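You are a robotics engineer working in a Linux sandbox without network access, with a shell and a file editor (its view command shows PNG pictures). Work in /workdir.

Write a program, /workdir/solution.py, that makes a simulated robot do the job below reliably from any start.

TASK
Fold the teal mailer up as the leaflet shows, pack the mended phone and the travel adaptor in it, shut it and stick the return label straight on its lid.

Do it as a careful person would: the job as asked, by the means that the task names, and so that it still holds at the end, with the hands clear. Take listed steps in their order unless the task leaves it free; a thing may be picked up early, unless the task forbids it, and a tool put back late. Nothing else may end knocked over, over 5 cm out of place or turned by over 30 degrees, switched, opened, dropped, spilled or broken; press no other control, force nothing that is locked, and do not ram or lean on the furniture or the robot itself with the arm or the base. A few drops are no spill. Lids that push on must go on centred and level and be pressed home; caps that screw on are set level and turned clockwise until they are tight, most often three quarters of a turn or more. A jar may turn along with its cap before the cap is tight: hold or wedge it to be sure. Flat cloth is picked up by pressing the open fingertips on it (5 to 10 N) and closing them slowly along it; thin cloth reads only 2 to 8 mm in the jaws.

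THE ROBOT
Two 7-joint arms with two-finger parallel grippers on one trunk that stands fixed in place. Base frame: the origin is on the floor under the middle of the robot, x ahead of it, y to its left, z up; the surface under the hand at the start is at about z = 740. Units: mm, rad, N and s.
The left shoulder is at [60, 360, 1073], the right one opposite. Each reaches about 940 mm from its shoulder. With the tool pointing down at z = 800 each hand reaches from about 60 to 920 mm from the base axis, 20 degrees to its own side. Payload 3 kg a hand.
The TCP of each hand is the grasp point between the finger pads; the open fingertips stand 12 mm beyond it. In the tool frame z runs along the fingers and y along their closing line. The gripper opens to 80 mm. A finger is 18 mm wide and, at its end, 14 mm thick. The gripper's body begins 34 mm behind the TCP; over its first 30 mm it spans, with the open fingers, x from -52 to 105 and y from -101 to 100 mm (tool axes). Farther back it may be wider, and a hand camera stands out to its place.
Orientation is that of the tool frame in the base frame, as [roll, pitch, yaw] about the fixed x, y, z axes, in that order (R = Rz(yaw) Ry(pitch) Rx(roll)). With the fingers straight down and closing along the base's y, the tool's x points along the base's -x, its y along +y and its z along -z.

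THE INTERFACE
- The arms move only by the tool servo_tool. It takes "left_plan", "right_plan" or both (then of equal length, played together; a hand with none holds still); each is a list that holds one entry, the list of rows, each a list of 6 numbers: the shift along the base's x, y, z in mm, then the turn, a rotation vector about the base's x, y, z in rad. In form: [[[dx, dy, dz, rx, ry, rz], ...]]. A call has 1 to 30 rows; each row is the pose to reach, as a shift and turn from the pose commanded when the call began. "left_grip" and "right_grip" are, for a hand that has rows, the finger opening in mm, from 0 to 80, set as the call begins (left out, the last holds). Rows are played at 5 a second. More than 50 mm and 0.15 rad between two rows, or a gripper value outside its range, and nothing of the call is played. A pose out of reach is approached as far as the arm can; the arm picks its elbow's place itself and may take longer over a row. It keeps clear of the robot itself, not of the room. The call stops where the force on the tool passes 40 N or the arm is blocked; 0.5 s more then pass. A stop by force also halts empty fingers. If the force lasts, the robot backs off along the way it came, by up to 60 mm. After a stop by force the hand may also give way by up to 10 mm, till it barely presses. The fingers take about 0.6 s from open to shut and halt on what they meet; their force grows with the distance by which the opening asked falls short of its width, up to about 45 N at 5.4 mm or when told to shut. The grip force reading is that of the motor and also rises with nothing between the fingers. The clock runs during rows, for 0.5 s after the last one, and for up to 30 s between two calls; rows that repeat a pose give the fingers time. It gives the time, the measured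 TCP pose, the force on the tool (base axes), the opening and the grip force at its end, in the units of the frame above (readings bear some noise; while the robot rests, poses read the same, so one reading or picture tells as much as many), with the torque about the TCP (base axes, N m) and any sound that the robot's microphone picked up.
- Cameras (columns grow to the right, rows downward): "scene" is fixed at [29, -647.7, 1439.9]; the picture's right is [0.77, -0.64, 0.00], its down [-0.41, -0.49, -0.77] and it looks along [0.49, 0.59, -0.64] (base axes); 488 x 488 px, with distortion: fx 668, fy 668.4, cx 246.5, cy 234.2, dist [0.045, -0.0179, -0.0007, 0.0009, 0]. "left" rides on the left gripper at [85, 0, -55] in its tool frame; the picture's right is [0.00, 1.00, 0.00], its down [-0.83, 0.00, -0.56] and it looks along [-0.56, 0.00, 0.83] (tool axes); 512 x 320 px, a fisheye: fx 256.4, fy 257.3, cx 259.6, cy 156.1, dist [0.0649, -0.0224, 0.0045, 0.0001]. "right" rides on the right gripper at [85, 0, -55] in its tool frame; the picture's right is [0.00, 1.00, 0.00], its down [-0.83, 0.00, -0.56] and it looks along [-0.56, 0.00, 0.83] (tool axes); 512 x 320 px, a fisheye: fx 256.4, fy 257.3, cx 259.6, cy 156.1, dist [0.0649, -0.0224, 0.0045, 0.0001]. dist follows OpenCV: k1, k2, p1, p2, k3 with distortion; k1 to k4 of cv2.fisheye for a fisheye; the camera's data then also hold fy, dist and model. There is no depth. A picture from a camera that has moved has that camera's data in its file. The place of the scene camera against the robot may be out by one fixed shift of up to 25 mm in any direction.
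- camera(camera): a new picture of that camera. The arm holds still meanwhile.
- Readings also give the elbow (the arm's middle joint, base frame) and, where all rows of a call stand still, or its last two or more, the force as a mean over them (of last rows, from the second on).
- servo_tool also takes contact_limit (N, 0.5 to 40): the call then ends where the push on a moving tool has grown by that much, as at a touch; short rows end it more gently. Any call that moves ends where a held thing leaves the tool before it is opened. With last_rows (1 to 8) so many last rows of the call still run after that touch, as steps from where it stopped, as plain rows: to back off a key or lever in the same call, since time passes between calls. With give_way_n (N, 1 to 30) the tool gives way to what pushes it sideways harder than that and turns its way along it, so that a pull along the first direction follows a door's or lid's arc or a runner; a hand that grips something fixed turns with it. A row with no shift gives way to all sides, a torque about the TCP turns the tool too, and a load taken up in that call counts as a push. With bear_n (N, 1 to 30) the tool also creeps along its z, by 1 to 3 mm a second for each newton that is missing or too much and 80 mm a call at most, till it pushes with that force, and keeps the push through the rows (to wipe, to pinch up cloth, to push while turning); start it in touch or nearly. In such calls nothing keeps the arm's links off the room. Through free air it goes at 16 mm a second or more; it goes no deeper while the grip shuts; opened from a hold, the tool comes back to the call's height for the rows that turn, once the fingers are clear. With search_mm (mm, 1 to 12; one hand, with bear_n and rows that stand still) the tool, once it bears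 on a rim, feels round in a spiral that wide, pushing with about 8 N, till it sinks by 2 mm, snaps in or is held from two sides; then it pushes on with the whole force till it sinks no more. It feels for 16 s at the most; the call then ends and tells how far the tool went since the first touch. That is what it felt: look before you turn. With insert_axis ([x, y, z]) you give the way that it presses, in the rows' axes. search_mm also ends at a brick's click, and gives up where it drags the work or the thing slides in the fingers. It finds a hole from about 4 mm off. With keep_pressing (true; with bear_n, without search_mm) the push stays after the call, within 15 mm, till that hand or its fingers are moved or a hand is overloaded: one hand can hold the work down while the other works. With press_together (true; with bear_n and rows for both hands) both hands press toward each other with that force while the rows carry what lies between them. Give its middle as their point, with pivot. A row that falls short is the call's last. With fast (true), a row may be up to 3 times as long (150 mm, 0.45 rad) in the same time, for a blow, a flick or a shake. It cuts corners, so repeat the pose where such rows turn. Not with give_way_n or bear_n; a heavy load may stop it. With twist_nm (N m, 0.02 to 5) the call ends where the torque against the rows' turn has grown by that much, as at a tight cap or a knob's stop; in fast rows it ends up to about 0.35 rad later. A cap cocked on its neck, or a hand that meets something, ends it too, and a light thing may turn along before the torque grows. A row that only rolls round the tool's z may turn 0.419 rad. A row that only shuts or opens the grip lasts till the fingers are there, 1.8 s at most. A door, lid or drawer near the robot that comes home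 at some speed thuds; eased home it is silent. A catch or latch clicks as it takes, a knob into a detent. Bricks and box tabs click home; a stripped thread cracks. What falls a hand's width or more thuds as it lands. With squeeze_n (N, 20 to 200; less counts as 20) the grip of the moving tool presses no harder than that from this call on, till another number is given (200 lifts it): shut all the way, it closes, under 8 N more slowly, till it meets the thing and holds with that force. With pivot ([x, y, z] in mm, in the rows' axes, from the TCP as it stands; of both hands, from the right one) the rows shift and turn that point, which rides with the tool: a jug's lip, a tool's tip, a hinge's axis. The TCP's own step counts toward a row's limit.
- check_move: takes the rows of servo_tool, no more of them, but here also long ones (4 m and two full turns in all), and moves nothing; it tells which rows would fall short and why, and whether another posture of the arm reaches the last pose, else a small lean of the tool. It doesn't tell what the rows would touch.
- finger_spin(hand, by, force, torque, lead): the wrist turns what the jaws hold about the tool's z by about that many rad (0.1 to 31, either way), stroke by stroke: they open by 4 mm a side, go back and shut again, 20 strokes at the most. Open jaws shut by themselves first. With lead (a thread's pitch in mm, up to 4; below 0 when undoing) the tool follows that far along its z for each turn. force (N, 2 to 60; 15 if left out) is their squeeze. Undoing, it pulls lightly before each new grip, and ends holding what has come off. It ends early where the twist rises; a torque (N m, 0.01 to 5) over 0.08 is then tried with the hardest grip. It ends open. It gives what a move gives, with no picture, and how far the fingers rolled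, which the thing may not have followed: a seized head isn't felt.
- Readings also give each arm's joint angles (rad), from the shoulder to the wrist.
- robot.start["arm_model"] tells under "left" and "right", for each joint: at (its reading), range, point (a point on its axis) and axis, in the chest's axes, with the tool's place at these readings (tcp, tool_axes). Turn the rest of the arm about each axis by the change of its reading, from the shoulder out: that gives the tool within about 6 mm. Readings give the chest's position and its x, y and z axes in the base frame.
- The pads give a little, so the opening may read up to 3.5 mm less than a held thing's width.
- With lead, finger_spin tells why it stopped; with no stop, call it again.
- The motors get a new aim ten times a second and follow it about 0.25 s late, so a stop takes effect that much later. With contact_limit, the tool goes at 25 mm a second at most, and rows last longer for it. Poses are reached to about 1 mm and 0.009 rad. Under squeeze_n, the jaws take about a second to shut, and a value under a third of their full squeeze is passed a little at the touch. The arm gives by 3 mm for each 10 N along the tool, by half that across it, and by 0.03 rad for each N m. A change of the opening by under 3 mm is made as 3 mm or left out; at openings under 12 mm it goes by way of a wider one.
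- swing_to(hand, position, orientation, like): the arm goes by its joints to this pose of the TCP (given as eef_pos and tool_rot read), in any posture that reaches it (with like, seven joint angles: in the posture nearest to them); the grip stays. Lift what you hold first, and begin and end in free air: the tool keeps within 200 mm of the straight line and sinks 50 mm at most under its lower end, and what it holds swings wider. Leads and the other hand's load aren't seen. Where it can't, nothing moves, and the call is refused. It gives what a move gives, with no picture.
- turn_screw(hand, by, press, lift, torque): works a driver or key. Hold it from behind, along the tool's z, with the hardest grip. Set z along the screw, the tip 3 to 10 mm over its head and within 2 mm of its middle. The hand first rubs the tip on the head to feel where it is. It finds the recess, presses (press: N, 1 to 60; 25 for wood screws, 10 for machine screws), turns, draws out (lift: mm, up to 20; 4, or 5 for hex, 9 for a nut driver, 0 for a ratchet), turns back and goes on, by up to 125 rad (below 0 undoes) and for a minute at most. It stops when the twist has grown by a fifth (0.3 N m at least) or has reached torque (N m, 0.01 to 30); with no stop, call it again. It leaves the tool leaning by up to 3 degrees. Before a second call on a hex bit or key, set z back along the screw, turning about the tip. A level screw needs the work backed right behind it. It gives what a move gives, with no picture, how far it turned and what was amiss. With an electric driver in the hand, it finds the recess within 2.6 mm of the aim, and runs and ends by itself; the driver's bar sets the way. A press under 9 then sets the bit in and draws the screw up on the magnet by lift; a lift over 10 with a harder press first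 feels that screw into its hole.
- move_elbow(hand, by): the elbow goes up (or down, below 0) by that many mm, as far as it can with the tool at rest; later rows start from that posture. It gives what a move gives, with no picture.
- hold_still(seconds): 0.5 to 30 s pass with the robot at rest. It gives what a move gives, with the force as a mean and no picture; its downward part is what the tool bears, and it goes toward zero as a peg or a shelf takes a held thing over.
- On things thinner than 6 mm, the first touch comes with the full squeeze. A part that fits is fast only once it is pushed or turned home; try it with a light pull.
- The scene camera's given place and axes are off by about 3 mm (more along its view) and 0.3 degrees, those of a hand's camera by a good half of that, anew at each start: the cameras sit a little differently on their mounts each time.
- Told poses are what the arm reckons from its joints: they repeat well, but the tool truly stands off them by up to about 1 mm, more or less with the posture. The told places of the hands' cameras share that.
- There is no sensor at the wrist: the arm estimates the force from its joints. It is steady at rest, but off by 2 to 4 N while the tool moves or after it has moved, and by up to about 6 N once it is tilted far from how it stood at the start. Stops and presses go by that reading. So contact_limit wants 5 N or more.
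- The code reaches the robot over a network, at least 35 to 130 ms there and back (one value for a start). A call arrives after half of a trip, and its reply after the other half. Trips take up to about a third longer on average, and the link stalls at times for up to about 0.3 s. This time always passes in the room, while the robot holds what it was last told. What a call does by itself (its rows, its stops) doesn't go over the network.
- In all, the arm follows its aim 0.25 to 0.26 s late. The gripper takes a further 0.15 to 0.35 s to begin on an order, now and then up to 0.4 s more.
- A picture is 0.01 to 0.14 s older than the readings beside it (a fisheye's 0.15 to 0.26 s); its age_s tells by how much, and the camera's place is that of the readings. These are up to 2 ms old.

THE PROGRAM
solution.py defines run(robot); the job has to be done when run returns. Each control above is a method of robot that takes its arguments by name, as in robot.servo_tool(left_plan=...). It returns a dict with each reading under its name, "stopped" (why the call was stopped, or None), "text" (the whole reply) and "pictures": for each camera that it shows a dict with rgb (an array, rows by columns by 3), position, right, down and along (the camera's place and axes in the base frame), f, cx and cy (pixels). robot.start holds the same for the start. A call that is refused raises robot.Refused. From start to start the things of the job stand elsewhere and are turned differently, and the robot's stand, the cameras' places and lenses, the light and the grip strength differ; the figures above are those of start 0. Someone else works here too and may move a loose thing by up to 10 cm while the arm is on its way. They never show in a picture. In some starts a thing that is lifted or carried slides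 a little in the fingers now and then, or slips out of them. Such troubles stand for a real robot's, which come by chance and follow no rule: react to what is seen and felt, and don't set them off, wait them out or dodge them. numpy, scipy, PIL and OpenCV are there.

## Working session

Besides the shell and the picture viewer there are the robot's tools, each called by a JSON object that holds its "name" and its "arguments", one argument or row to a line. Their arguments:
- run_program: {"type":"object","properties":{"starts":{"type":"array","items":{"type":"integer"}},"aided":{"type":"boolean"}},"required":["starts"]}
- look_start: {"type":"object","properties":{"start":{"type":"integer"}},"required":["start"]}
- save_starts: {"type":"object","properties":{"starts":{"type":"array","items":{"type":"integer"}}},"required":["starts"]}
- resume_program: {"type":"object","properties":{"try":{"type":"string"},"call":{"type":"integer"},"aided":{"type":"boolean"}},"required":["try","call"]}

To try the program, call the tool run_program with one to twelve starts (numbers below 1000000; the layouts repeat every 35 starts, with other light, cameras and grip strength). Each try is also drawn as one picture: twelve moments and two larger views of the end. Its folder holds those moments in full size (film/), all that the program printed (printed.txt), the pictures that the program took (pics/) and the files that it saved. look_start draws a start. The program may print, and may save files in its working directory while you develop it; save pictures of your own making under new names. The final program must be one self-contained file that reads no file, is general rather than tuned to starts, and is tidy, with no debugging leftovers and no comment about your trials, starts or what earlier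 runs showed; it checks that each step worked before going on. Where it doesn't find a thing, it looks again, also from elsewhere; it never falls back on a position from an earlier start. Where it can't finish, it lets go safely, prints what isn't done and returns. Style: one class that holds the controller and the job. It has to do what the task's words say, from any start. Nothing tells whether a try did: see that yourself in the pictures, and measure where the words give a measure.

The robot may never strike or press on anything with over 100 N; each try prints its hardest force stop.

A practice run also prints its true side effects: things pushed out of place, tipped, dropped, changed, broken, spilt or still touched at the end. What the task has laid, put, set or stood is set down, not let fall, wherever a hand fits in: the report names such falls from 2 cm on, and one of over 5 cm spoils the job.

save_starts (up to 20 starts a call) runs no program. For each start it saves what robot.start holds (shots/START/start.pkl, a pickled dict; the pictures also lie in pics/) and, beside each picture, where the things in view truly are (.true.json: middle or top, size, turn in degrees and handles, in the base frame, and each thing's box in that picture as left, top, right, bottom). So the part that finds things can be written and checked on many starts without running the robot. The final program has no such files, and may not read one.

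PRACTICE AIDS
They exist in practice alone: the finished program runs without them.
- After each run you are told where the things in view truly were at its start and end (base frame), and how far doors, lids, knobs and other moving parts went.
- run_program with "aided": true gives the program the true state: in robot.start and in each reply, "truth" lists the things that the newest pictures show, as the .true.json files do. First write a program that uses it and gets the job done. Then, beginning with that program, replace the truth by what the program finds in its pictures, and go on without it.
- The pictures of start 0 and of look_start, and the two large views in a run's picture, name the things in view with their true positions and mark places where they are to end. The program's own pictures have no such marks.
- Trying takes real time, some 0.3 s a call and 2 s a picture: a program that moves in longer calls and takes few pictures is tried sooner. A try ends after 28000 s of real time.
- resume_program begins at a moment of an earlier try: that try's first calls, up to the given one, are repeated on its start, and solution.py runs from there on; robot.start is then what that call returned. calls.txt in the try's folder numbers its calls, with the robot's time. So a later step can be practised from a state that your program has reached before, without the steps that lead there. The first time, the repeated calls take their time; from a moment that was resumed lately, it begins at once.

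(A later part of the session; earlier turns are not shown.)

{"name": "run_program", "arguments": {
  "starts": [6,7,11,12,13,15,16,20,22,24,25,26],
  "aided": true
}}

```text
start 6: the program ran to its end; ended at 1144 s after 707 calls; force stops 3, the hardest at 61 N; side effects: none; picture: runs/140_start6/film.png
truly, at the start (base frame, mm): teal mailer middle [597.0, -81.0, 741.0], turned 152.0 degrees; mended phone middle [626.0, 383.0, 748.0], turned 11.0 degrees; teal mailer inside top [595.0, -84.0, 743.0], turned 152.0 degrees; travel adaptor middle [593.0, 245.0, 751.0], turned 172.0 degrees; return label middle [670.0, -384.0, 815.0], turned -75.0 degrees; label feeder middle [719.0, -371.0, 777.0], turned -75.0 degrees; teal mailer left back ear middle [653.0, -204.0, 741.0], turned to 0.0 degrees (shut 90.0, open 0.0); teal mailer left lid wing middle [607.0, -273.0, 741.0], turned to 0.0 degrees (shut 90.0, open 0.0); teal mailer left outer wall middle [702.0, -138.0, 741.0], turned to -0.0 degrees (shut 90.0, open 0.0); teal mailer left wall top middle [733.0, -155.0, 741.0], turned to -0.0 degrees (shut 90.0, open 0.0); teal mailer back wall middle [557.0, -154.0, 741.0], turned to -0.0 degrees (shut 90.0, open 0.0); teal mailer lid middle [519.0, -225.0, 741.0], turned to -0.0 degrees (shut 90.0, open 0.0); teal mailer left inner wall middle [763.0, -171.0, 741.0], turned to -0.0 degrees (shut 90.0, open 0.0); teal mailer tuck flap middle [482.0, -293.0, 741.0], turned to -0.0 degrees (shut 90.0, open 0.0); teal mailer left front ear middle [730.0, -60.0, 741.0], turned to -0.0 degrees (shut 90.0, open 0.0); teal mailer right lid wing middle [431.0, -177.0, 741.0], turned to 0.0 degrees (shut 90.0, open 0.0)
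truly, at the end (base frame, mm): teal mailer middle [531.0, 76.0, 741.0], turned -91.0 degrees; return label middle [530.0, 57.0, 804.0], turned -91.0 degrees; teal mailer left wall top middle [533.0, 161.0, 805.0], turned to 89.6 degrees (shut 90.0, open 0.0); teal mailer left outer wall middle [533.0, 164.0, 773.0], turned to 89.6 degrees (shut 90.0, open 0.0); teal mailer left lid wing middle [534.0, 152.0, 779.0], turned to 92.0 degrees (shut 90.0, open 0.0); teal mailer left inner wall middle [533.0, 157.0, 774.0], turned to 89.8 degrees (shut 90.0, open 0.0); label feeder middle [718.0, -371.0, 777.0], turned -75.0 degrees; teal mailer right wall top middle [530.0, -10.0, 805.0], turned to 89.8 degrees (shut 90.0, open 0.0); teal mailer lid middle [532.0, 76.0, 802.0], turned to 91.5 degrees (shut 90.0, open 0.0); teal mailer right outer wall middle [530.0, -13.0, 773.0], turned to 89.6 degrees (shut 90.0, open 0.0); teal mailer right inner wall middle [530.0, -6.0, 774.0], turned to 89.6 degrees (shut 90.0, open 0.0); teal mailer right lid wing middle [531.0, -1.0, 779.0], turned to 89.8 degrees (shut 90.0, open 0.0); teal mailer back wall middle [582.0, 75.0, 773.0], turned to 91.2 degrees (shut 90.0, open 0.0); teal mailer front wall middle [479.0, 77.0, 773.0], turned to 89.2 degrees (shut 90.0, open 0.0); teal mailer tuck flap middle [482.0, 77.0, 772.0], turned to 88.1 degrees (shut 90.0, open 0.0); laptop disk middle [618.0, -625.0, 797.0], turned 0.0 degrees
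truly, parts that move: teal mailer left back ear turns from 90 (shut) to 0 (open) degrees: 0 at the start, 0 to 143.8 on the way, 89.5 at the end; teal mailer left lid wing turns from 90 (shut) to 0 (open) degrees: 0 at the start, -15.4 to 172 on the way, 92 at the end; teal mailer left outer wall turns from 90 (shut) to 0 (open) degrees: -0 at the start, -0 to 90.4 on the way, 89.6 at the end; teal mailer left wall top turns from 90 (shut) to 0 (open) degrees: -0 at the start, -0 to 99.3 on the way, 89.6 at the end; teal mailer back wall turns from 90 (shut) to 0 (open) degrees: -0 at the start, -1.7 to 137.7 on the way, 91.2 at the end; teal mailer lid turns from 90 (shut) to 0 (open) degrees: -0 at the start, -66.1 to 91.5 on the way, 91.5 at the end; teal mailer left inner wall turns from 90 (shut) to 0 (open) degrees: -0 at the start, -0 to 109.9 on the way, 89.8 at the end; teal mailer tuck flap turns from 90 (shut) to 0 (open) degrees: -0 at the start, -0 to 123.3 on the way, 88.1 at the end
The mailer is folded, packed, shut and labelled.

start 7: the program ran to its end; ended at 1211 s after 735 calls; force stops 5, the hardest at 59 N; side effects: none; picture: runs/140_start7/film.png
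truly, at the start (base frame, mm): teal mailer middle [679.0, 139.0, 741.0], turned 77.0 degrees; mended phone middle [676.0, 495.0, 748.0], turned 45.0 degrees; teal mailer inside top [675.0, 140.0, 743.0], turned 77.0 degrees; travel adaptor middle [489.0, 369.0, 751.0], turned 130.0 degrees; return label middle [573.0, -215.0, 815.0], turned -112.0 degrees; label feeder middle [621.0, -234.0, 777.0], turned -112.0 degrees; teal mailer left inner wall middle [636.0, -45.0, 741.0], turned to -0.0 degrees (shut 90.0, open 0.0); teal mailer left wall top middle [644.0, -12.0, 741.0], turned to -0.0 degrees (shut 90.0, open 0.0); teal mailer left outer wall middle [651.0, 22.0, 741.0], turned to -0.0 degrees (shut 90.0, open 0.0); teal mailer left back ear middle [575.0, 53.0, 741.0], turned to 0.0 degrees (shut 90.0, open 0.0); teal mailer left front ear middle [734.0, 16.0, 741.0], turned to -0.0 degrees (shut 90.0, open 0.0); teal mailer left lid wing middle [496.0, 79.0, 741.0], turned to 0.0 degrees (shut 90.0, open 0.0); teal mailer tuck flap middle [443.0, 194.0, 741.0], turned to -0.0 degrees (shut 90.0, open 0.0); teal mailer right lid wing middle [541.0, 274.0, 741.0], turned to 0.0 degrees (shut 90.0, open 0.0); teal mailer back wall middle [598.0, 158.0, 741.0], turned to -0.0 degrees (shut 90.0, open 0.0); teal mailer front wall middle [759.0, 120.0, 741.0], turned to 0.0 degrees (shut 90.0, open 0.0)
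truly, at the end (base frame, mm): teal mailer middle [534.0, 104.0, 741.0], turned -90.0 degrees; return label middle [534.0, 85.0, 804.0], turned -90.0 degrees; label feeder middle [620.0, -234.0, 777.0], turned -112.0 degrees; teal mailer left wall top middle [534.0, 189.0, 805.0], turned to 89.7 degrees (shut 90.0, open 0.0); teal mailer left outer wall middle [534.0, 192.0, 773.0], turned to 89.6 degrees (shut 90.0, open 0.0); teal mailer left lid wing middle [535.0, 180.0, 779.0], turned to 91.0 degrees (shut 90.0, open 0.0); teal mailer left inner wall middle [534.0, 185.0, 774.0], turned to 89.7 degrees (shut 90.0, open 0.0); teal mailer lid middle [534.0, 104.0, 802.0], turned to 91.5 degrees (shut 90.0, open 0.0); teal mailer right wall top middle [534.0, 18.0, 805.0], turned to 89.5 degrees (shut 90.0, open 0.0); teal mailer back wall middle [585.0, 104.0, 773.0], turned to 91.2 degrees (shut 90.0, open 0.0); teal mailer tuck flap middle [485.0, 104.0, 772.0], turned to 88.1 degrees (shut 90.0, open 0.0); teal mailer front wall middle [482.0, 104.0, 773.0], turned to 89.2 degrees (shut 90.0, open 0.0); laptop disk middle [568.0, -525.0, 797.0], turned 0.0 degrees; teal mailer right outer wall middle [534.0, 15.0, 773.0], turned to 89.6 degrees (shut 90.0, open 0.0); teal mailer right inner wall middle [534.0, 22.0, 774.0], turned to 89.9 degrees (shut 90.0, open 0.0); teal mailer right lid wing middle [536.0, 27.0, 779.0], turned to 90.1 degrees (shut 90.0, open 0.0)
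truly, parts that move: teal mailer left inner wall turns from 90 (shut) to 0 (open) degrees: -0 at the start, -0.2 to 111.1 on the way, 89.7 at the end; teal mailer left wall top turns from 90 (shut) to 0 (open) degrees: -0 at the start, -0 to 99.5 on the way, 89.7 at the end; teal mailer left outer wall turns from 90 (shut) to 0 (open) degrees: -0 at the start, -0 to 90.4 on the way, 89.6 at the end; teal mailer left back ear turns from 90 (shut) to 0 (open) degrees: 0 at the start, 0 to 143.8 on the way, 89.5 at the end; teal mailer left front ear turns from 90 (shut) to 0 (open) degrees: -0 at the start, -0.7 to 143.2 on the way, 89.4 at the end; teal mailer left lid wing turns from 90 (shut) to 0 (open) degrees: 0 at the start, -15.9 to 172 on the way, 91 at the end; teal mailer tuck flap turns from 90 (shut) to 0 (open) degrees: -0 at the start, -0 to 121.4 on the way, 88.1 at the end; teal mailer right lid wing turns from 90 (shut) to 0 (open) degrees: 0 at the start, -17 to 172 on the way, 90.1 at the end
The mailer is folded, packed, shut and labelled.

start 11: the program ran to its end; ended at 1055 s after 644 calls; force stops 1, the hardest at 50 N; side effects: none; picture: runs/140_start11/film.png
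truly, at the start (base frame, mm): teal mailer middle [615.0, 148.0, 741.0], turned -124.0 degrees; mended phone middle [818.0, 464.0, 748.0], turned -37.0 degrees; teal mailer inside top [618.0, 146.0, 743.0], turned -124.0 degrees; travel adaptor middle [566.0, 396.0, 751.0], turned 128.0 degrees; return label middle [524.0, -244.0, 815.0], turned -108.0 degrees; teal mailer left front ear middle [606.0, 283.0, 741.0], turned to -0.0 degrees (shut 90.0, open 0.0); teal mailer right inner wall middle [510.0, -9.0, 741.0], turned to -0.0 degrees (shut 90.0, open 0.0); teal mailer right wall top middle [529.0, 19.0, 741.0], turned to -0.0 degrees (shut 90.0, open 0.0); teal mailer front wall middle [546.0, 194.0, 741.0], turned to 0.0 degrees (shut 90.0, open 0.0); teal mailer right outer wall middle [548.0, 48.0, 741.0], turned to -0.0 degrees (shut 90.0, open 0.0); teal mailer right front ear middle [487.0, 104.0, 741.0], turned to -0.0 degrees (shut 90.0, open 0.0); teal mailer right back ear middle [623.0, 14.0, 741.0], turned to 0.0 degrees (shut 90.0, open 0.0); teal mailer left outer wall middle [681.0, 248.0, 741.0], turned to -0.0 degrees (shut 90.0, open 0.0); teal mailer left wall top middle [700.0, 277.0, 741.0], turned to -0.0 degrees (shut 90.0, open 0.0); label feeder middle [573.0, -260.0, 777.0], turned -108.0 degrees; teal mailer left inner wall middle [719.0, 305.0, 741.0], turned to -0.0 degrees (shut 90.0, open 0.0)
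truly, at the end (base frame, mm): teal mailer middle [533.0, 73.0, 741.0], turned -91.0 degrees; return label middle [533.0, 55.0, 804.0], turned -91.0 degrees; label feeder middle [573.0, -259.0, 777.0], turned -108.0 degrees; teal mailer left wall top middle [535.0, 158.0, 805.0], turned to 89.2 degrees (shut 90.0, open 0.0); teal mailer left outer wall middle [535.0, 161.0, 773.0], turned to 89.6 degrees (shut 90.0, open 0.0); teal mailer left lid wing middle [536.0, 149.0, 779.0], turned to 90.5 degrees (shut 90.0, open 0.0); teal mailer left inner wall middle [535.0, 154.0, 774.0], turned to 90.1 degrees (shut 90.0, open 0.0); laptop disk middle [618.0, -475.0, 797.0], turned 0.0 degrees; teal mailer right wall top middle [532.0, -12.0, 805.0], turned to 89.7 degrees (shut 90.0, open 0.0); teal mailer lid middle [534.0, 73.0, 802.0], turned to 91.5 degrees (shut 90.0, open 0.0); teal mailer right outer wall middle [532.0, -16.0, 773.0], turned to 89.6 degrees (shut 90.0, open 0.0); drive stand middle [618.0, -475.0, 754.0], turned 0.0 degrees; teal mailer right inner wall middle [532.0, -9.0, 774.0], turned to 89.6 degrees (shut 90.0, open 0.0); teal mailer right lid wing middle [534.0, -4.0, 779.0], turned to 89.8 degrees (shut 90.0, open 0.0); teal mailer back wall middle [584.0, 72.0, 773.0], turned to 91.2 degrees (shut 90.0, open 0.0); teal mailer front wall middle [481.0, 74.0, 773.0], turned to 89.2 degrees (shut 90.0, open 0.0)
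truly, parts that move: teal mailer left front ear turns from 90 (shut) to 0 (open) degrees: -0 at the start, -1.1 to 139.3 on the way, 89.4 at the end; teal mailer right inner wall turns from 90 (shut) to 0 (open) degrees: -0 at the start, -0.5 to 111.3 on the way, 89.6 at the end; teal mailer right wall top turns from 90 (shut) to 0 (open) degrees: -0 at the start, -0 to 90.1 on the way, 89.7 at the end; teal mailer front wall turns from 90 (shut) to 0 (open) degrees: 0 at the start, -1 to 123.4 on the way, 89.2 at the end; teal mailer right outer wall turns from 90 (shut) to 0 (open) degrees: -0 at the start, -1.8 to 90.5 on the way, 89.6 at the end; teal mailer right front ear turns from 90 (shut) to 0 (open) degrees: -0 at the start, -0.8 to 136.9 on the way, 89.4 at the end; teal mailer right back ear turns from 90 (shut) to 0 (open) degrees: 0 at the start, -0.8 to 147.3 on the way, 89.5 at the end; teal mailer left outer wall turns from 90 (shut) to 0 (open) degrees: -0 at the start, -0 to 90.4 on the way, 89.6 at the end
The mailer is folded, packed, shut and labelled.

start 12: the program ran to its end; ended at 434 s after 292 calls; force stops 2, the hardest at 42 N; side effects: none; picture: runs/140_start12/film.png
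truly, at the start (base frame, mm): teal mailer middle [488.0, 53.0, 741.0], turned -80.0 degrees; mended phone middle [694.0, 410.0, 748.0], turned 159.0 degrees; teal mailer inside top [492.0, 54.0, 743.0], turned -80.0 degrees; travel adaptor middle [564.0, 344.0, 751.0], turned 178.0 degrees; return label middle [672.0, -184.0, 815.0], turned -115.0 degrees; teal mailer right inner wall middle [522.0, -133.0, 741.0], turned to -0.0 degrees (shut 90.0, open 0.0); teal mailer right wall top middle [516.0, -99.0, 741.0], turned to -0.0 degrees (shut 90.0, open 0.0); teal mailer left inner wall middle [455.0, 239.0, 741.0], turned to -0.0 degrees (shut 90.0, open 0.0); teal mailer right outer wall middle [510.0, -65.0, 741.0], turned to -0.0 degrees (shut 90.0, open 0.0); teal mailer left wall top middle [461.0, 205.0, 741.0], turned to -0.0 degrees (shut 90.0, open 0.0); teal mailer right front ear middle [427.0, -67.0, 741.0], turned to -0.0 degrees (shut 90.0, open 0.0); teal mailer left outer wall middle [467.0, 171.0, 741.0], turned to -0.0 degrees (shut 90.0, open 0.0); teal mailer left back ear middle [549.0, 173.0, 741.0], turned to 0.0 degrees (shut 90.0, open 0.0); teal mailer right back ear middle [588.0, -38.0, 741.0], turned to 0.0 degrees (shut 90.0, open 0.0); teal mailer left lid wing middle [632.0, 181.0, 741.0], turned to 0.0 degrees (shut 90.0, open 0.0); teal mailer left front ear middle [389.0, 144.0, 741.0], turned to -0.0 degrees (shut 90.0, open 0.0)
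truly, at the end (base frame, mm): teal mailer middle [547.0, 207.0, 741.0], turned -94.0 degrees; mended phone middle [800.0, 485.0, 748.0], turned 180.0 degrees; teal mailer inside top [551.0, 207.0, 743.0], turned -94.0 degrees; travel adaptor middle [695.0, 525.0, 751.0], turned 180.0 degrees; return label middle [672.0, -184.0, 815.0], turned -115.0 degrees; teal mailer tuck flap middle [655.0, 200.0, 924.0], turned to 0.1 degrees (shut 90.0, open 0.0); teal mailer right lid wing middle [627.0, 102.0, 849.0], turned to -4.5 degrees (shut 90.0, open 0.0); teal mailer right front ear middle [481.0, 122.0, 778.0], turned to 78.2 degrees (shut 90.0, open 0.0); teal mailer left front ear middle [493.0, 298.0, 778.0], turned to 83.4 degrees (shut 90.0, open 0.0); teal mailer lid middle [632.0, 202.0, 849.0], turned to -0.2 degrees (shut 90.0, open 0.0); teal mailer left lid wing middle [640.0, 301.0, 849.0], turned to -4.5 degrees (shut 90.0, open 0.0); teal mailer front wall middle [472.0, 212.0, 761.0], turned to 39.5 degrees (shut 90.0, open 0.0); teal mailer right back ear middle [593.0, 98.0, 773.0], turned to 21.3 degrees (shut 90.0, open 0.0); teal mailer right outer wall middle [539.0, 87.0, 742.0], turned to 0.1 degrees (shut 90.0, open 0.0); teal mailer right wall top middle [537.0, 53.0, 742.0], turned to -0.1 degrees (shut 90.0, open 0.0); teal mailer left back ear middle [592.0, 291.0, 777.0], turned to 85.0 degrees (shut 90.0, open 0.0)
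truly, parts that move: teal mailer right inner wall turns from 90 (shut) to 0 (open) degrees: -0 at the start, -0.1 to -0 on the way, -0.1 at the end; teal mailer right wall top turns from 90 (shut) to 0 (open) degrees: -0 at the start, -0.2 to -0 on the way, -0.1 at the end; teal mailer left inner wall turns from 90 (shut) to 0 (open) degrees: -0 at the start, -0 to -0 on the way, 0 at the end; teal mailer right outer wall turns from 90 (shut) to 0 (open) degrees: -0 at the start, -1.8 to 0.7 on the way, 0.1 at the end; teal mailer left wall top turns from 90 (shut) to 0 (open) degrees: -0 at the start, -0 to -0 on the way, 0 at the end; teal mailer right front ear turns from 90 (shut) to 0 (open) degrees: -0 at the start, -0.5 to 134.6 on the way, 78.2 at the end; teal mailer left outer wall turns from 90 (shut) to 0 (open) degrees: -0 at the start, -0 to 5.3 on the way, 0.1 at the end; teal mailer left back ear turns from 90 (shut) to 0 (open) degrees: 0 at the start, 0 to 146.4 on the way, 85 at the end
Trouble while trying to turn in the right ears: stopped in row 10 (right hand): the force on the tool passed its limit at 40 N (the readings are from after the stop); the commanded pose is now the measured one
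Trouble while trying to turn in the right ears: the right hand has missed the card
Trouble while trying to turn in the right ears: the right hand has missed the card
Not done: turn in the right ears, lock the right wall, lock the left wall, open the lid wide, pack the phone, pack the adaptor, fold the left wing, fold the right wing, tuck the flap in, press the lid home, stick the label on

start 13: the program ran to its end; ended at 1059 s after 641 calls; force stops 1, the hardest at 50 N; side effects: none; picture: runs/140_start13/film.png
truly, at the start (base frame, mm): teal mailer middle [490.0, 217.0, 741.0], turned -48.0 degrees; mended phone middle [644.0, 503.0, 748.0], turned 94.0 degrees; teal mailer inside top [493.0, 220.0, 743.0], turned -48.0 degrees; travel adaptor middle [464.0, 521.0, 751.0], turned -69.0 degrees; return label middle [440.0, -259.0, 815.0], turned -101.0 degrees; teal mailer right inner wall middle [616.0, 77.0, 741.0], turned to -0.0 degrees (shut 90.0, open 0.0); teal mailer right wall top middle [593.0, 102.0, 741.0], turned to -0.0 degrees (shut 90.0, open 0.0); teal mailer right outer wall middle [570.0, 128.0, 741.0], turned to -0.0 degrees (shut 90.0, open 0.0); teal mailer right front ear middle [501.0, 83.0, 741.0], turned to -0.0 degrees (shut 90.0, open 0.0); teal mailer left lid wing middle [545.0, 401.0, 741.0], turned to 0.0 degrees (shut 90.0, open 0.0); teal mailer right back ear middle [622.0, 192.0, 741.0], turned to 0.0 degrees (shut 90.0, open 0.0); teal mailer left back ear middle [478.0, 352.0, 741.0], turned to 0.0 degrees (shut 90.0, open 0.0); teal mailer left inner wall middle [363.0, 357.0, 741.0], turned to -0.0 degrees (shut 90.0, open 0.0); teal mailer left wall top middle [386.0, 332.0, 741.0],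 turned to -0.0 degrees (shut 90.0, open 0.0); mailer leaflet middle [929.0, 103.0, 873.0], turned -90.0 degrees; teal mailer left outer wall middle [409.0, 306.0, 741.0], turned to -0.0 degrees (shut 90.0, open 0.0)
truly, at the end (base frame, mm): teal mailer middle [531.0, 72.0, 741.0], turned -91.0 degrees; return label middle [530.0, 55.0, 804.0], turned -90.0 degrees; label feeder middle [490.0, -269.0, 777.0], turned -101.0 degrees; teal mailer left wall top middle [532.0, 158.0, 805.0], turned to 89.2 degrees (shut 90.0, open 0.0); teal mailer left outer wall middle [532.0, 161.0, 773.0], turned to 89.6 degrees (shut 90.0, open 0.0); teal mailer left lid wing middle [534.0, 149.0, 779.0], turned to 90.5 degrees (shut 90.0, open 0.0); teal mailer left inner wall middle [532.0, 154.0, 774.0], turned to 90.1 degrees (shut 90.0, open 0.0); laptop disk middle [518.0, -475.0, 797.0], turned 0.0 degrees; teal mailer right wall top middle [529.0, -13.0, 805.0], turned to 89.8 degrees (shut 90.0, open 0.0); drive stand middle [518.0, -475.0, 754.0], turned 0.0 degrees; teal mailer lid middle [531.0, 72.0, 802.0], turned to 91.5 degrees (shut 90.0, open 0.0); teal mailer right outer wall middle [529.0, -16.0, 773.0], turned to 89.6 degrees (shut 90.0, open 0.0); teal mailer right inner wall middle [529.0, -9.0, 774.0], turned to 89.5 degrees (shut 90.0, open 0.0); teal mailer right lid wing middle [531.0, -5.0, 779.0], turned to 89.9 degrees (shut 90.0, open 0.0); teal mailer back wall middle [582.0, 71.0, 773.0], turned to 91.2 degrees (shut 90.0, open 0.0); teal mailer front wall middle [479.0, 73.0, 773.0], turned to 89.2 degrees (shut 90.0, open 0.0)
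truly, parts that move: teal mailer right inner wall turns from 90 (shut) to 0 (open) degrees: -0 at the start, -0 to 114.7 on the way, 89.5 at the end; teal mailer right wall top turns from 90 (shut) to 0 (open) degrees: -0 at the start, -0 to 90.3 on the way, 89.8 at the end; teal mailer right outer wall turns from 90 (shut) to 0 (open) degrees: -0 at the start, -1.6 to 90.4 on the way, 89.6 at the end; teal mailer right front ear turns from 90 (shut) to 0 (open) degrees: -0 at the start, -0.3 to 135.7 on the way, 89.4 at the end; teal mailer left lid wing turns from 90 (shut) to 0 (open) degrees: 0 at the start, -15.5 to 172 on the way, 90.5 at the end; teal mailer right back ear turns from 90 (shut) to 0 (open) degrees: 0 at the start, -1.3 to 144 on the way, 89.5 at the end; teal mailer left back ear turns from 90 (shut) to 0 (open) degrees: 0 at the start, 0 to 144.2 on the way, 89.5 at the end; teal mailer left inner wall turns from 90 (shut) to 0 (open) degrees: -0 at the start, -0 to 109.8 on the way, 90.1 at the end
The mailer is folded, packed, shut and labelled.

start 15: the program ran to its end; ended at 1116 s after 683 calls; force stops 4, the hardest at 59 N; side effects: none; picture: runs/140_start15/film.png
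truly, at the start (base frame, mm): teal mailer middle [582.0, 77.0, 741.0], turned -92.0 degrees; mended phone middle [656.0, 471.0, 748.0], turned -128.0 degrees; teal mailer inside top [586.0, 77.0, 743.0], turned -92.0 degrees; travel adaptor middle [673.0, 359.0, 751.0], turned -14.0 degrees; return label middle [552.0, -273.0, 815.0], turned -57.0 degrees; teal mailer right front ear middle [497.0, -28.0, 741.0], turned to -0.0 degrees (shut 90.0, open 0.0); teal mailer left inner wall middle [588.0, 266.0, 741.0], turned to -0.0 degrees (shut 90.0, open 0.0); teal mailer front wall middle [500.0, 80.0, 741.0], turned to 0.0 degrees (shut 90.0, open 0.0); teal mailer right outer wall middle [579.0, -43.0, 741.0], turned to -0.0 degrees (shut 90.0, open 0.0); teal mailer right wall top middle [577.0, -78.0, 741.0], turned to -0.0 degrees (shut 90.0, open 0.0); teal mailer left wall top middle [587.0, 232.0, 741.0], turned to -0.0 degrees (shut 90.0, open 0.0); teal mailer right inner wall middle [576.0, -112.0, 741.0], turned to -0.0 degrees (shut 90.0, open 0.0); teal mailer left front ear middle [504.0, 187.0, 741.0], turned to -0.0 degrees (shut 90.0, open 0.0); teal mailer left outer wall middle [586.0, 197.0, 741.0], turned to -0.0 degrees (shut 90.0, open 0.0); label feeder middle [595.0, -245.0, 777.0], turned -57.0 degrees; teal mailer right back ear middle [660.0, -33.0, 741.0], turned to 0.0 degrees (shut 90.0, open 0.0)
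truly, at the end (base frame, mm): teal mailer middle [532.0, 87.0, 741.0], turned -92.0 degrees; return label middle [530.0, 68.0, 804.0], turned -92.0 degrees; label feeder middle [594.0, -246.0, 777.0], turned -56.0 degrees; teal mailer left wall top middle [535.0, 172.0, 805.0], turned to 88.2 degrees (shut 90.0, open 0.0); teal mailer left outer wall middle [535.0, 175.0, 773.0], turned to 89.6 degrees (shut 90.0, open 0.0); teal mailer left lid wing middle [536.0, 163.0, 779.0], turned to 90.7 degrees (shut 90.0, open 0.0); teal mailer left inner wall middle [535.0, 168.0, 774.0], turned to 91.1 degrees (shut 90.0, open 0.0); teal mailer left front ear middle [506.0, 173.0, 772.0], turned to 89.4 degrees (shut 90.0, open 0.0); teal mailer right wall top middle [529.0, 2.0, 805.0], turned to 88.8 degrees (shut 90.0, open 0.0); teal mailer lid middle [532.0, 87.0, 802.0], turned to 91.5 degrees (shut 90.0, open 0.0); laptop disk middle [568.0, -525.0, 797.0], turned 0.0 degrees; teal mailer right outer wall middle [529.0, -2.0, 773.0], turned to 89.6 degrees (shut 90.0, open 0.0); teal mailer right inner wall middle [529.0, 6.0, 774.0], turned to 90.6 degrees (shut 90.0, open 0.0); teal mailer right lid wing middle [531.0, 10.0, 779.0], turned to 89.8 degrees (shut 90.0, open 0.0); teal mailer back wall middle [583.0, 85.0, 773.0], turned to 91.2 degrees (shut 90.0, open 0.0); teal mailer front wall middle [480.0, 89.0, 773.0], turned to 89.2 degrees (shut 90.0, open 0.0)
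truly, parts that move: teal mailer right front ear turns from 90 (shut) to 0 (open) degrees: -0 at the start, -0.7 to 136.2 on the way, 89.4 at the end; teal mailer left inner wall turns from 90 (shut) to 0 (open) degrees: -0 at the start, -0.9 to 110.8 on the way, 91.1 at the end; teal mailer front wall turns from 90 (shut) to 0 (open) degrees: 0 at the start, -0.8 to 124.1 on the way, 89.2 at the end; teal mailer right outer wall turns from 90 (shut) to 0 (open) degrees: -0 at the start, -1.6 to 90.4 on the way, 89.6 at the end; teal mailer right wall top turns from 90 (shut) to 0 (open) degrees: -0 at the start, -0 to 89.2 on the way, 88.8 at the end; teal mailer left wall top turns from 90 (shut) to 0 (open) degrees: -0 at the start, -0 to 99.3 on the way, 88.2 at the end; teal mailer right inner wall turns from 90 (shut) to 0 (open) degrees: -0 at the start, -0 to 111.9 on the way, 90.6 at the end; teal mailer left front ear turns from 90 (shut) to 0 (open) degrees: -0 at the start, -0 to 142.3 on the way, 89.4 at the end
The mailer is folded, packed, shut and labelled.

start 16: the program ran to its end; ended at 1094 s after 673 calls; force stops 2, the hardest at 55 N; side effects: none; picture: runs/140_start16/film.png
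truly, at the start (base frame, mm): teal mailer middle [552.0, 136.0, 741.0], turned -78.0 degrees; mended phone middle [670.0, 473.0, 748.0], turned 72.0 degrees; teal mailer inside top [556.0, 137.0, 743.0], turned -78.0 degrees; travel adaptor middle [674.0, 359.0, 751.0], turned -48.0 degrees; return label middle [719.0, -178.0, 815.0], turned -65.0 degrees; teal mailer left inner wall middle [513.0, 321.0, 741.0], turned to -0.0 degrees (shut 90.0, open 0.0); teal mailer left wall top middle [520.0, 288.0, 741.0], turned to -0.0 degrees (shut 90.0, open 0.0); teal mailer left outer wall middle [527.0, 253.0, 741.0], turned to -0.0 degrees (shut 90.0, open 0.0); teal mailer right front ear middle [494.0, 14.0, 741.0], turned to -0.0 degrees (shut 90.0, open 0.0); teal mailer left front ear middle [450.0, 225.0, 741.0], turned to -0.0 degrees (shut 90.0, open 0.0); teal mailer left back ear middle [610.0, 258.0, 741.0], turned to 0.0 degrees (shut 90.0, open 0.0); teal mailer front wall middle [471.0, 119.0, 741.0], turned to 0.0 degrees (shut 90.0, open 0.0); teal mailer right wall top middle [584.0, -16.0, 741.0], turned to -0.0 degrees (shut 90.0, open 0.0); teal mailer right outer wall middle [576.0, 19.0, 741.0], turned to -0.0 degrees (shut 90.0, open 0.0); teal mailer right inner wall middle [590.0, -49.0, 741.0], turned to -0.0 degrees (shut 90.0, open 0.0); teal mailer left lid wing middle [692.0, 268.0, 741.0], turned to 0.0 degrees (shut 90.0, open 0.0)
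truly, at the end (base frame, mm): teal mailer middle [530.0, 178.0, 741.0], turned -91.0 degrees; return label middle [530.0, 158.0, 804.0], turned -90.0 degrees; teal mailer left wall top middle [531.0, 263.0, 805.0], turned to 90.4 degrees (shut 90.0, open 0.0); teal mailer left outer wall middle [531.0, 267.0, 773.0], turned to 89.6 degrees (shut 90.0, open 0.0); teal mailer left lid wing middle [533.0, 255.0, 779.0], turned to 90.9 degrees (shut 90.0, open 0.0); teal mailer left inner wall middle [531.0, 259.0, 774.0], turned to 88.9 degrees (shut 90.0, open 0.0); teal mailer lid middle [531.0, 178.0, 802.0], turned to 91.5 degrees (shut 90.0, open 0.0); teal mailer back wall middle [581.0, 177.0, 773.0], turned to 91.2 degrees (shut 90.0, open 0.0); teal mailer tuck flap middle [481.0, 178.0, 772.0], turned to 88.1 degrees (shut 90.0, open 0.0); teal mailer front wall middle [478.0, 179.0, 773.0], turned to 89.2 degrees (shut 90.0, open 0.0); label feeder middle [765.0, -156.0, 777.0], turned -65.0 degrees; laptop disk middle [568.0, -475.0, 797.0], turned 0.0 degrees; teal mailer right wall top middle [529.0, 93.0, 805.0], turned to 90.3 degrees (shut 90.0, open 0.0); teal mailer right lid wing middle [531.0, 101.0, 779.0], turned to 89.9 degrees (shut 90.0, open 0.0); drive stand middle [568.0, -475.0, 754.0], turned 0.0 degrees; teal mailer right inner wall middle [529.0, 97.0, 774.0], turned to 89.1 degrees (shut 90.0, open 0.0)
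truly, parts that move: teal mailer left inner wall turns from 90 (shut) to 0 (open) degrees: -0 at the start, -0 to 110.9 on the way, 88.9 at the end; teal mailer left wall top turns from 90 (shut) to 0 (open) degrees: -0 at the start, -0 to 99.4 on the way, 90.4 at the end; teal mailer left outer wall turns from 90 (shut) to 0 (open) degrees: -0 at the start, -0 to 90.4 on the way, 89.6 at the end; teal mailer right front ear turns from 90 (shut) to 0 (open) degrees: -0 at the start, -0 to 138 on the way, 89.4 at the end; teal mailer left front ear turns from 90 (shut) to 0 (open) degrees: -0 at the start, -0.3 to 142.7 on the way, 89.4 at the end; teal mailer left back ear turns from 90 (shut) to 0 (open) degrees: 0 at the start, 0 to 145.3 on the way, 89.5 at the end; teal mailer front wall turns from 90 (shut) to 0 (open) degrees: 0 at the start, 0 to 123.3 on the way, 89.2 at the end; teal mailer right wall top turns from 90 (shut) to 0 (open) degrees: -0 at the start, -0 to 90.8 on the way, 90.3 at the end
The mailer is folded, packed, shut and labelled.

start 20: the program ran to its end; ended at 1167 s after 687 calls; force stops 0; side effects: none; picture: runs/140_start20/film.png
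truly, at the start (base frame, mm): teal mailer middle [614.0, -105.0, 741.0], turned 64.0 degrees; mended phone middle [601.0, 264.0, 748.0], turned -87.0 degrees; teal mailer inside top [611.0, -103.0, 743.0], turned 64.0 degrees; travel adaptor middle [529.0, 462.0, 751.0], turned 14.0 degrees; return label middle [699.0, -368.0, 815.0], turned -69.0 degrees; teal mailer right lid wing middle [511.0, 58.0, 741.0], turned to 0.0 degrees (shut 90.0, open 0.0); teal mailer right inner wall middle [698.0, 65.0, 741.0], turned to -0.0 degrees (shut 90.0, open 0.0); teal mailer right back ear middle [589.0, 28.0, 741.0], turned to 0.0 degrees (shut 90.0, open 0.0); teal mailer right wall top middle [683.0, 34.0, 741.0], turned to -0.0 degrees (shut 90.0, open 0.0); teal mailer left outer wall middle [561.0, -212.0, 741.0], turned to -0.0 degrees (shut 90.0, open 0.0); teal mailer right outer wall middle [668.0, 3.0, 741.0], turned to -0.0 degrees (shut 90.0, open 0.0); teal mailer left wall top middle [546.0, -244.0, 741.0], turned to -0.0 degrees (shut 90.0, open 0.0); teal mailer left inner wall middle [531.0, -274.0, 741.0], turned to -0.0 degrees (shut 90.0, open 0.0); teal mailer left back ear middle [494.0, -165.0, 741.0], turned to 0.0 degrees (shut 90.0, open 0.0); teal mailer left front ear middle [640.0, -237.0, 741.0], turned to -0.0 degrees (shut 90.0, open 0.0); teal mailer back wall middle [540.0, -68.0, 741.0], turned to -0.0 degrees (shut 90.0, open 0.0)
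truly, at the end (base frame, mm): teal mailer middle [535.0, 77.0, 741.0], turned -92.0 degrees; return label middle [534.0, 57.0, 804.0], turned -92.0 degrees; teal mailer left wall top middle [537.0, 162.0, 805.0], turned to 88.9 degrees (shut 90.0, open 0.0); teal mailer left outer wall middle [538.0, 165.0, 773.0], turned to 89.6 degrees (shut 90.0, open 0.0); teal mailer left lid wing middle [539.0, 153.0, 779.0], turned to 91.9 degrees (shut 90.0, open 0.0); teal mailer left inner wall middle [537.0, 158.0, 774.0], turned to 90.4 degrees (shut 90.0, open 0.0); teal mailer left front ear middle [508.0, 163.0, 772.0], turned to 89.4 degrees (shut 90.0, open 0.0); label feeder middle [746.0, -349.0, 777.0], turned -69.0 degrees; teal mailer right wall top middle [532.0, -9.0, 804.0], turned to 92.6 degrees (shut 90.0, open 0.0); teal mailer lid middle [535.0, 77.0, 802.0], turned to 91.5 degrees (shut 90.0, open 0.0); teal mailer right outer wall middle [532.0, -12.0, 773.0], turned to 89.6 degrees (shut 90.0, open 0.0); teal mailer right inner wall middle [532.0, -5.0, 774.0], turned to 86.8 degrees (shut 90.0, open 0.0); teal mailer right lid wing middle [534.0, 0.0, 779.0], turned to 90.4 degrees (shut 90.0, open 0.0); teal mailer front wall middle [483.0, 78.0, 773.0], turned to 89.2 degrees (shut 90.0, open 0.0); teal mailer tuck flap middle [486.0, 78.0, 772.0], turned to 88.1 degrees (shut 90.0, open 0.0); teal mailer back wall middle [586.0, 75.0, 773.0], turned to 91.2 degrees (shut 90.0, open 0.0)
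truly, parts that move: teal mailer right lid wing turns from 90 (shut) to 0 (open) degrees: 0 at the start, -16.8 to 172 on the way, 90.4 at the end; teal mailer right inner wall turns from 90 (shut) to 0 (open) degrees: -0 at the start, -0.3 to 109 on the way, 86.8 at the end; teal mailer right back ear turns from 90 (shut) to 0 (open) degrees: 0 at the start, -0.7 to 145.1 on the way, 89.5 at the end; teal mailer right wall top turns from 90 (shut) to 0 (open) degrees: -0 at the start, -0.1 to 99 on the way, 92.6 at the end; teal mailer left outer wall turns from 90 (shut) to 0 (open) degrees: -0 at the start, -0 to 90.4 on the way, 89.6 at the end; teal mailer right outer wall turns from 90 (shut) to 0 (open) degrees: -0 at the start, -1.8 to 90.5 on the way, 89.6 at the end; teal mailer left wall top turns from 90 (shut) to 0 (open) degrees: -0 at the start, -0 to 99.4 on the way, 88.9 at the end; teal mailer left inner wall turns from 90 (shut) to 0 (open) degrees: -0 at the start, -0.1 to 110.1 on the way, 90.4 at the end
The mailer is folded, packed, shut and labelled.

start 22: the program ran to its end; ended at 1089 s after 701 calls; force stops 2, the hardest at 56 N; side effects: none; picture: runs/140_start22/film.png
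truly, at the start (base frame, mm): teal mailer middle [492.0, -27.0, 741.0], turned -78.0 degrees; mended phone middle [698.0, 176.0, 748.0], turned -167.0 degrees; teal mailer inside top [496.0, -26.0, 743.0], turned -78.0 degrees; travel adaptor middle [561.0, 293.0, 751.0], turned 45.0 degrees; return label middle [519.0, -379.0, 815.0], turned -78.0 degrees; teal mailer left back ear middle [550.0, 95.0, 741.0], turned to 0.0 degrees (shut 90.0, open 0.0); teal mailer left inner wall middle [454.0, 158.0, 741.0], turned to -0.0 degrees (shut 90.0, open 0.0); teal mailer left lid wing middle [633.0, 105.0, 741.0], turned to 0.0 degrees (shut 90.0, open 0.0); teal mailer left wall top middle [461.0, 125.0, 741.0], turned to -0.0 degrees (shut 90.0, open 0.0); teal mailer left outer wall middle [468.0, 91.0, 741.0], turned to -0.0 degrees (shut 90.0, open 0.0); label feeder middle [569.0, -369.0, 777.0], turned -78.0 degrees; teal mailer right inner wall middle [531.0, -212.0, 741.0], turned to -0.0 degrees (shut 90.0, open 0.0); teal mailer right back ear middle [594.0, -115.0, 741.0], turned to 0.0 degrees (shut 90.0, open 0.0); teal mailer right wall top middle [524.0, -178.0, 741.0], turned to -0.0 degrees (shut 90.0, open 0.0); teal mailer right lid wing middle [674.0, -91.0, 741.0], turned to 0.0 degrees (shut 90.0, open 0.0); teal mailer right outer wall middle [517.0, -144.0, 741.0], turned to -0.0 degrees (shut 90.0, open 0.0)
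truly, at the end (base frame, mm): teal mailer middle [531.0, 83.0, 741.0], turned -92.0 degrees; return label middle [527.0, 63.0, 804.0], turned -92.0 degrees; label feeder middle [568.0, -369.0, 777.0], turned -78.0 degrees; teal mailer left wall top middle [534.0, 168.0, 805.0], turned to 90.0 degrees (shut 90.0, open 0.0); teal mailer left outer wall middle [534.0, 171.0, 773.0], turned to 89.6 degrees (shut 90.0, open 0.0); teal mailer left lid wing middle [535.0, 160.0, 779.0], turned to 89.2 degrees (shut 90.0, open 0.0); teal mailer left inner wall middle [534.0, 164.0, 774.0], turned to 89.4 degrees (shut 90.0, open 0.0); teal mailer right wall top middle [528.0, -3.0, 805.0], turned to 89.7 degrees (shut 90.0, open 0.0); teal mailer lid middle [531.0, 83.0, 802.0], turned to 91.5 degrees (shut 90.0, open 0.0); teal mailer right outer wall middle [528.0, -6.0, 773.0], turned to 89.6 degrees (shut 90.0, open 0.0); teal mailer right inner wall middle [528.0, 1.0, 774.0], turned to 89.6 degrees (shut 90.0, open 0.0); teal mailer right lid wing middle [530.0, 6.0, 779.0], turned to 89.9 degrees (shut 90.0, open 0.0); teal mailer back wall middle [582.0, 81.0, 773.0], turned to 91.2 degrees (shut 90.0, open 0.0); teal mailer front wall middle [479.0, 84.0, 773.0], turned to 89.2 degrees (shut 90.0, open 0.0); teal mailer tuck flap middle [482.0, 84.0, 772.0], turned to 88.1 degrees (shut 90.0, open 0.0); laptop disk middle [568.0, -625.0, 797.0], turned 0.0 degrees
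truly, parts that move: teal mailer left back ear turns from 90 (shut) to 0 (open) degrees: 0 at the start, 0 to 143.8 on the way, 89.5 at the end; teal mailer left inner wall turns from 90 (shut) to 0 (open) degrees: -0 at the start, -0 to 108.9 on the way, 89.4 at the end; teal mailer left lid wing turns from 90 (shut) to 0 (open) degrees: 0 at the start, -18 to 172 on the way, 89.2 at the end; teal mailer left wall top turns from 90 (shut) to 0 (open) degrees: -0 at the start, -0 to 99.5 on the way, 90 at the end; teal mailer left outer wall turns from 90 (shut) to 0 (open) degrees: -0 at the start, -0 to 90.3 on the way, 89.6 at the end; teal mailer right inner wall turns from 90 (shut) to 0 (open) degrees: -0 at the start, -0 to 112.6 on the way, 89.6 at the end; teal mailer right back ear turns from 90 (shut) to 0 (open) degrees: 0 at the start, -2.2 to 145.1 on the way, 89.5 at the end; teal mailer right wall top turns from 90 (shut) to 0 (open) degrees: -0 at the start, -0 to 90.1 on the way, 89.7 at the end
The mailer is folded, packed, shut and labelled.

start 24: the program ran to its end; ended at 698 s after 437 calls; force stops 3, the hardest at 55 N; side effects: none; picture: runs/140_start24/film.png
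truly, at the start (base frame, mm): teal mailer middle [448.0, 14.0, 741.0], turned -108.0 degrees; mended phone middle [617.0, 235.0, 748.0], turned -118.0 degrees; teal mailer inside top [452.0, 13.0, 743.0], turned -108.0 degrees; travel adaptor middle [721.0, 362.0, 751.0], turned -3.0 degrees; return label middle [626.0, -360.0, 815.0], turned -86.0 degrees; teal mailer right lid wing middle [574.0, -132.0, 741.0], turned to 0.0 degrees (shut 90.0, open 0.0); label feeder middle [677.0, -357.0, 777.0], turned -86.0 degrees; teal mailer tuck flap middle [679.0, -60.0, 741.0], turned to -0.0 degrees (shut 90.0, open 0.0); teal mailer lid middle [605.0, -36.0, 741.0], turned to -0.0 degrees (shut 90.0, open 0.0); teal mailer right back ear middle [493.0, -113.0, 741.0], turned to 0.0 degrees (shut 90.0, open 0.0); teal mailer left inner wall middle [506.0, 194.0, 741.0], turned to -0.0 degrees (shut 90.0, open 0.0); teal mailer left wall top middle [496.0, 161.0, 741.0], turned to -0.0 degrees (shut 90.0, open 0.0); teal mailer back wall middle [527.0, -12.0, 741.0], turned to -0.0 degrees (shut 90.0, open 0.0); teal mailer left back ear middle [559.0, 91.0, 741.0], turned to 0.0 degrees (shut 90.0, open 0.0); teal mailer left outer wall middle [485.0, 128.0, 741.0], turned to -0.0 degrees (shut 90.0, open 0.0); teal mailer left lid wing middle [635.0, 59.0, 741.0], turned to 0.0 degrees (shut 90.0, open 0.0)
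truly, at the end (base frame, mm): teal mailer middle [531.0, 80.0, 741.0], turned -91.0 degrees; mended phone middle [666.0, 477.0, 748.0], turned -89.0 degrees; teal mailer inside top [535.0, 80.0, 743.0], turned -91.0 degrees; travel adaptor middle [721.0, 362.0, 751.0], turned -3.0 degrees; return label middle [626.0, -360.0, 815.0], turned -86.0 degrees; teal mailer tuck flap middle [589.0, 79.0, 932.0], turned to 0.2 degrees (shut 90.0, open 0.0); teal mailer left lid wing middle [588.0, 179.0, 854.0], turned to -2.2 degrees (shut 90.0, open 0.0); teal mailer lid middle [587.0, 79.0, 854.0], turned to -0.6 degrees (shut 90.0, open 0.0); teal mailer right lid wing middle [588.0, -21.0, 854.0], turned to -5.0 degrees (shut 90.0, open 0.0); teal mailer right wall top middle [531.0, -6.0, 805.0], turned to 89.2 degrees (shut 90.0, open 0.0); teal mailer left front ear middle [503.0, 168.0, 772.0], turned to 82.2 degrees (shut 90.0, open 0.0); teal mailer left back ear middle [563.0, 169.0, 772.0], turned to 77.9 degrees (shut 90.0, open 0.0); teal mailer front wall middle [480.0, 80.0, 773.0], turned to 89.8 degrees (shut 90.0, open 0.0); teal mailer left inner wall middle [533.0, 256.0, 777.0], turned to 0.5 degrees (shut 90.0, open 0.0); teal mailer right inner wall middle [531.0, -2.0, 774.0], turned to 90.2 degrees (shut 90.0, open 0.0); teal mailer right outer wall middle [531.0, -9.0, 773.0], turned to 89.5 degrees (shut 90.0, open 0.0)
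truly, parts that move: teal mailer right lid wing turns from 90 (shut) to 0 (open) degrees: 0 at the start, -16.9 to 0.2 on the way, -5 at the end; teal mailer tuck flap turns from 90 (shut) to 0 (open) degrees: -0 at the start, -0 to 0.2 on the way, 0.2 at the end; teal mailer lid turns from 90 (shut) to 0 (open) degrees: -0 at the start, -1.4 to 7 on the way, -0.6 at the end; teal mailer right back ear turns from 90 (shut) to 0 (open) degrees: 0 at the start, -2.4 to 146.7 on the way, 89.4 at the end; teal mailer left inner wall turns from 90 (shut) to 0 (open) degrees: -0 at the start, -0.3 to 10 on the way, 0.5 at the end; teal mailer left wall top turns from 90 (shut) to 0 (open) degrees: -0 at the start, -0.1 to 40 on the way, 40 at the end; teal mailer back wall turns from 90 (shut) to 0 (open) degrees: -0 at the start, -0.1 to 138.6 on the way, 88.4 at the end; teal mailer left back ear turns from 90 (shut) to 0 (open) degrees: 0 at the start, 0 to 145.9 on the way, 77.9 at the end
Trouble while trying to lock the left wall: the left hand has missed the card
Trouble while trying to lock the left wall: the left hand has missed the card
Trouble while trying to lock the left wall: the left hand has missed the card
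Not done: lock the left wall, open the lid wide, pack the phone, pack the adaptor, fold the left wing, fold the right wing, tuck the flap in, press the lid home, stick the label on

start 25: the program ran to its end; ended at 1140 s after 675 calls; force stops 3, the hardest at 58 N; side effects: none; picture: runs/140_start25/film.png
truly, at the start (base frame, mm): teal mailer middle [507.0, -31.0, 741.0], turned -74.0 degrees; mended phone middle [646.0, 291.0, 748.0], turned -143.0 degrees; teal mailer inside top [511.0, -30.0, 743.0], turned -74.0 degrees; travel adaptor middle [551.0, 406.0, 751.0], turned -168.0 degrees; return label middle [646.0, -243.0, 815.0], turned -84.0 degrees; label feeder middle [696.0, -238.0, 777.0], turned -84.0 degrees; teal mailer right inner wall middle [560.0, -212.0, 741.0], turned to -0.0 degrees (shut 90.0, open 0.0); teal mailer right wall top middle [550.0, -179.0, 741.0], turned to -0.0 degrees (shut 90.0, open 0.0); teal mailer right outer wall middle [541.0, -146.0, 741.0], turned to -0.0 degrees (shut 90.0, open 0.0); teal mailer right front ear middle [459.0, -157.0, 741.0], turned to -0.0 degrees (shut 90.0, open 0.0); teal mailer right back ear middle [616.0, -111.0, 741.0], turned to 0.0 degrees (shut 90.0, open 0.0); teal mailer left inner wall middle [454.0, 150.0, 741.0], turned to -0.0 degrees (shut 90.0, open 0.0); teal mailer right lid wing middle [693.0, -81.0, 741.0], turned to 0.0 degrees (shut 90.0, open 0.0); teal mailer front wall middle [428.0, -54.0, 741.0], turned to 0.0 degrees (shut 90.0, open 0.0); teal mailer back wall middle [587.0, -8.0, 741.0], turned to -0.0 degrees (shut 90.0, open 0.0); teal mailer left wall top middle [464.0, 118.0, 741.0], turned to -0.0 degrees (shut 90.0, open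 0.0)
truly, at the end (base frame, mm): teal mailer middle [530.0, 75.0, 741.0], turned -92.0 degrees; return label middle [529.0, 56.0, 804.0], turned -92.0 degrees; teal mailer left wall top middle [532.0, 160.0, 805.0], turned to 88.9 degrees (shut 90.0, open 0.0); label feeder middle [696.0, -238.0, 777.0], turned -84.0 degrees; teal mailer left outer wall middle [532.0, 163.0, 773.0], turned to 89.6 degrees (shut 90.0, open 0.0); teal mailer left lid wing middle [534.0, 151.0, 779.0], turned to 92.4 degrees (shut 90.0, open 0.0); teal mailer left inner wall middle [532.0, 156.0, 774.0], turned to 90.4 degrees (shut 90.0, open 0.0); teal mailer right wall top middle [527.0, -10.0, 805.0], turned to 89.8 degrees (shut 90.0, open 0.0); teal mailer lid middle [530.0, 75.0, 802.0], turned to 91.5 degrees (shut 90.0, open 0.0); teal mailer right outer wall middle [527.0, -14.0, 773.0], turned to 89.6 degrees (shut 90.0, open 0.0); teal mailer right inner wall middle [527.0, -7.0, 774.0], turned to 89.6 degrees (shut 90.0, open 0.0); teal mailer right lid wing middle [529.0, -2.0, 779.0], turned to 89.7 degrees (shut 90.0, open 0.0); teal mailer back wall middle [580.0, 73.0, 773.0], turned to 91.2 degrees (shut 90.0, open 0.0); teal mailer front wall middle [478.0, 77.0, 773.0], turned to 89.2 degrees (shut 90.0, open 0.0); teal mailer tuck flap middle [481.0, 76.0, 772.0], turned to 88.1 degrees (shut 90.0, open 0.0); laptop disk middle [568.0, -575.0, 797.0], turned 0.0 degrees
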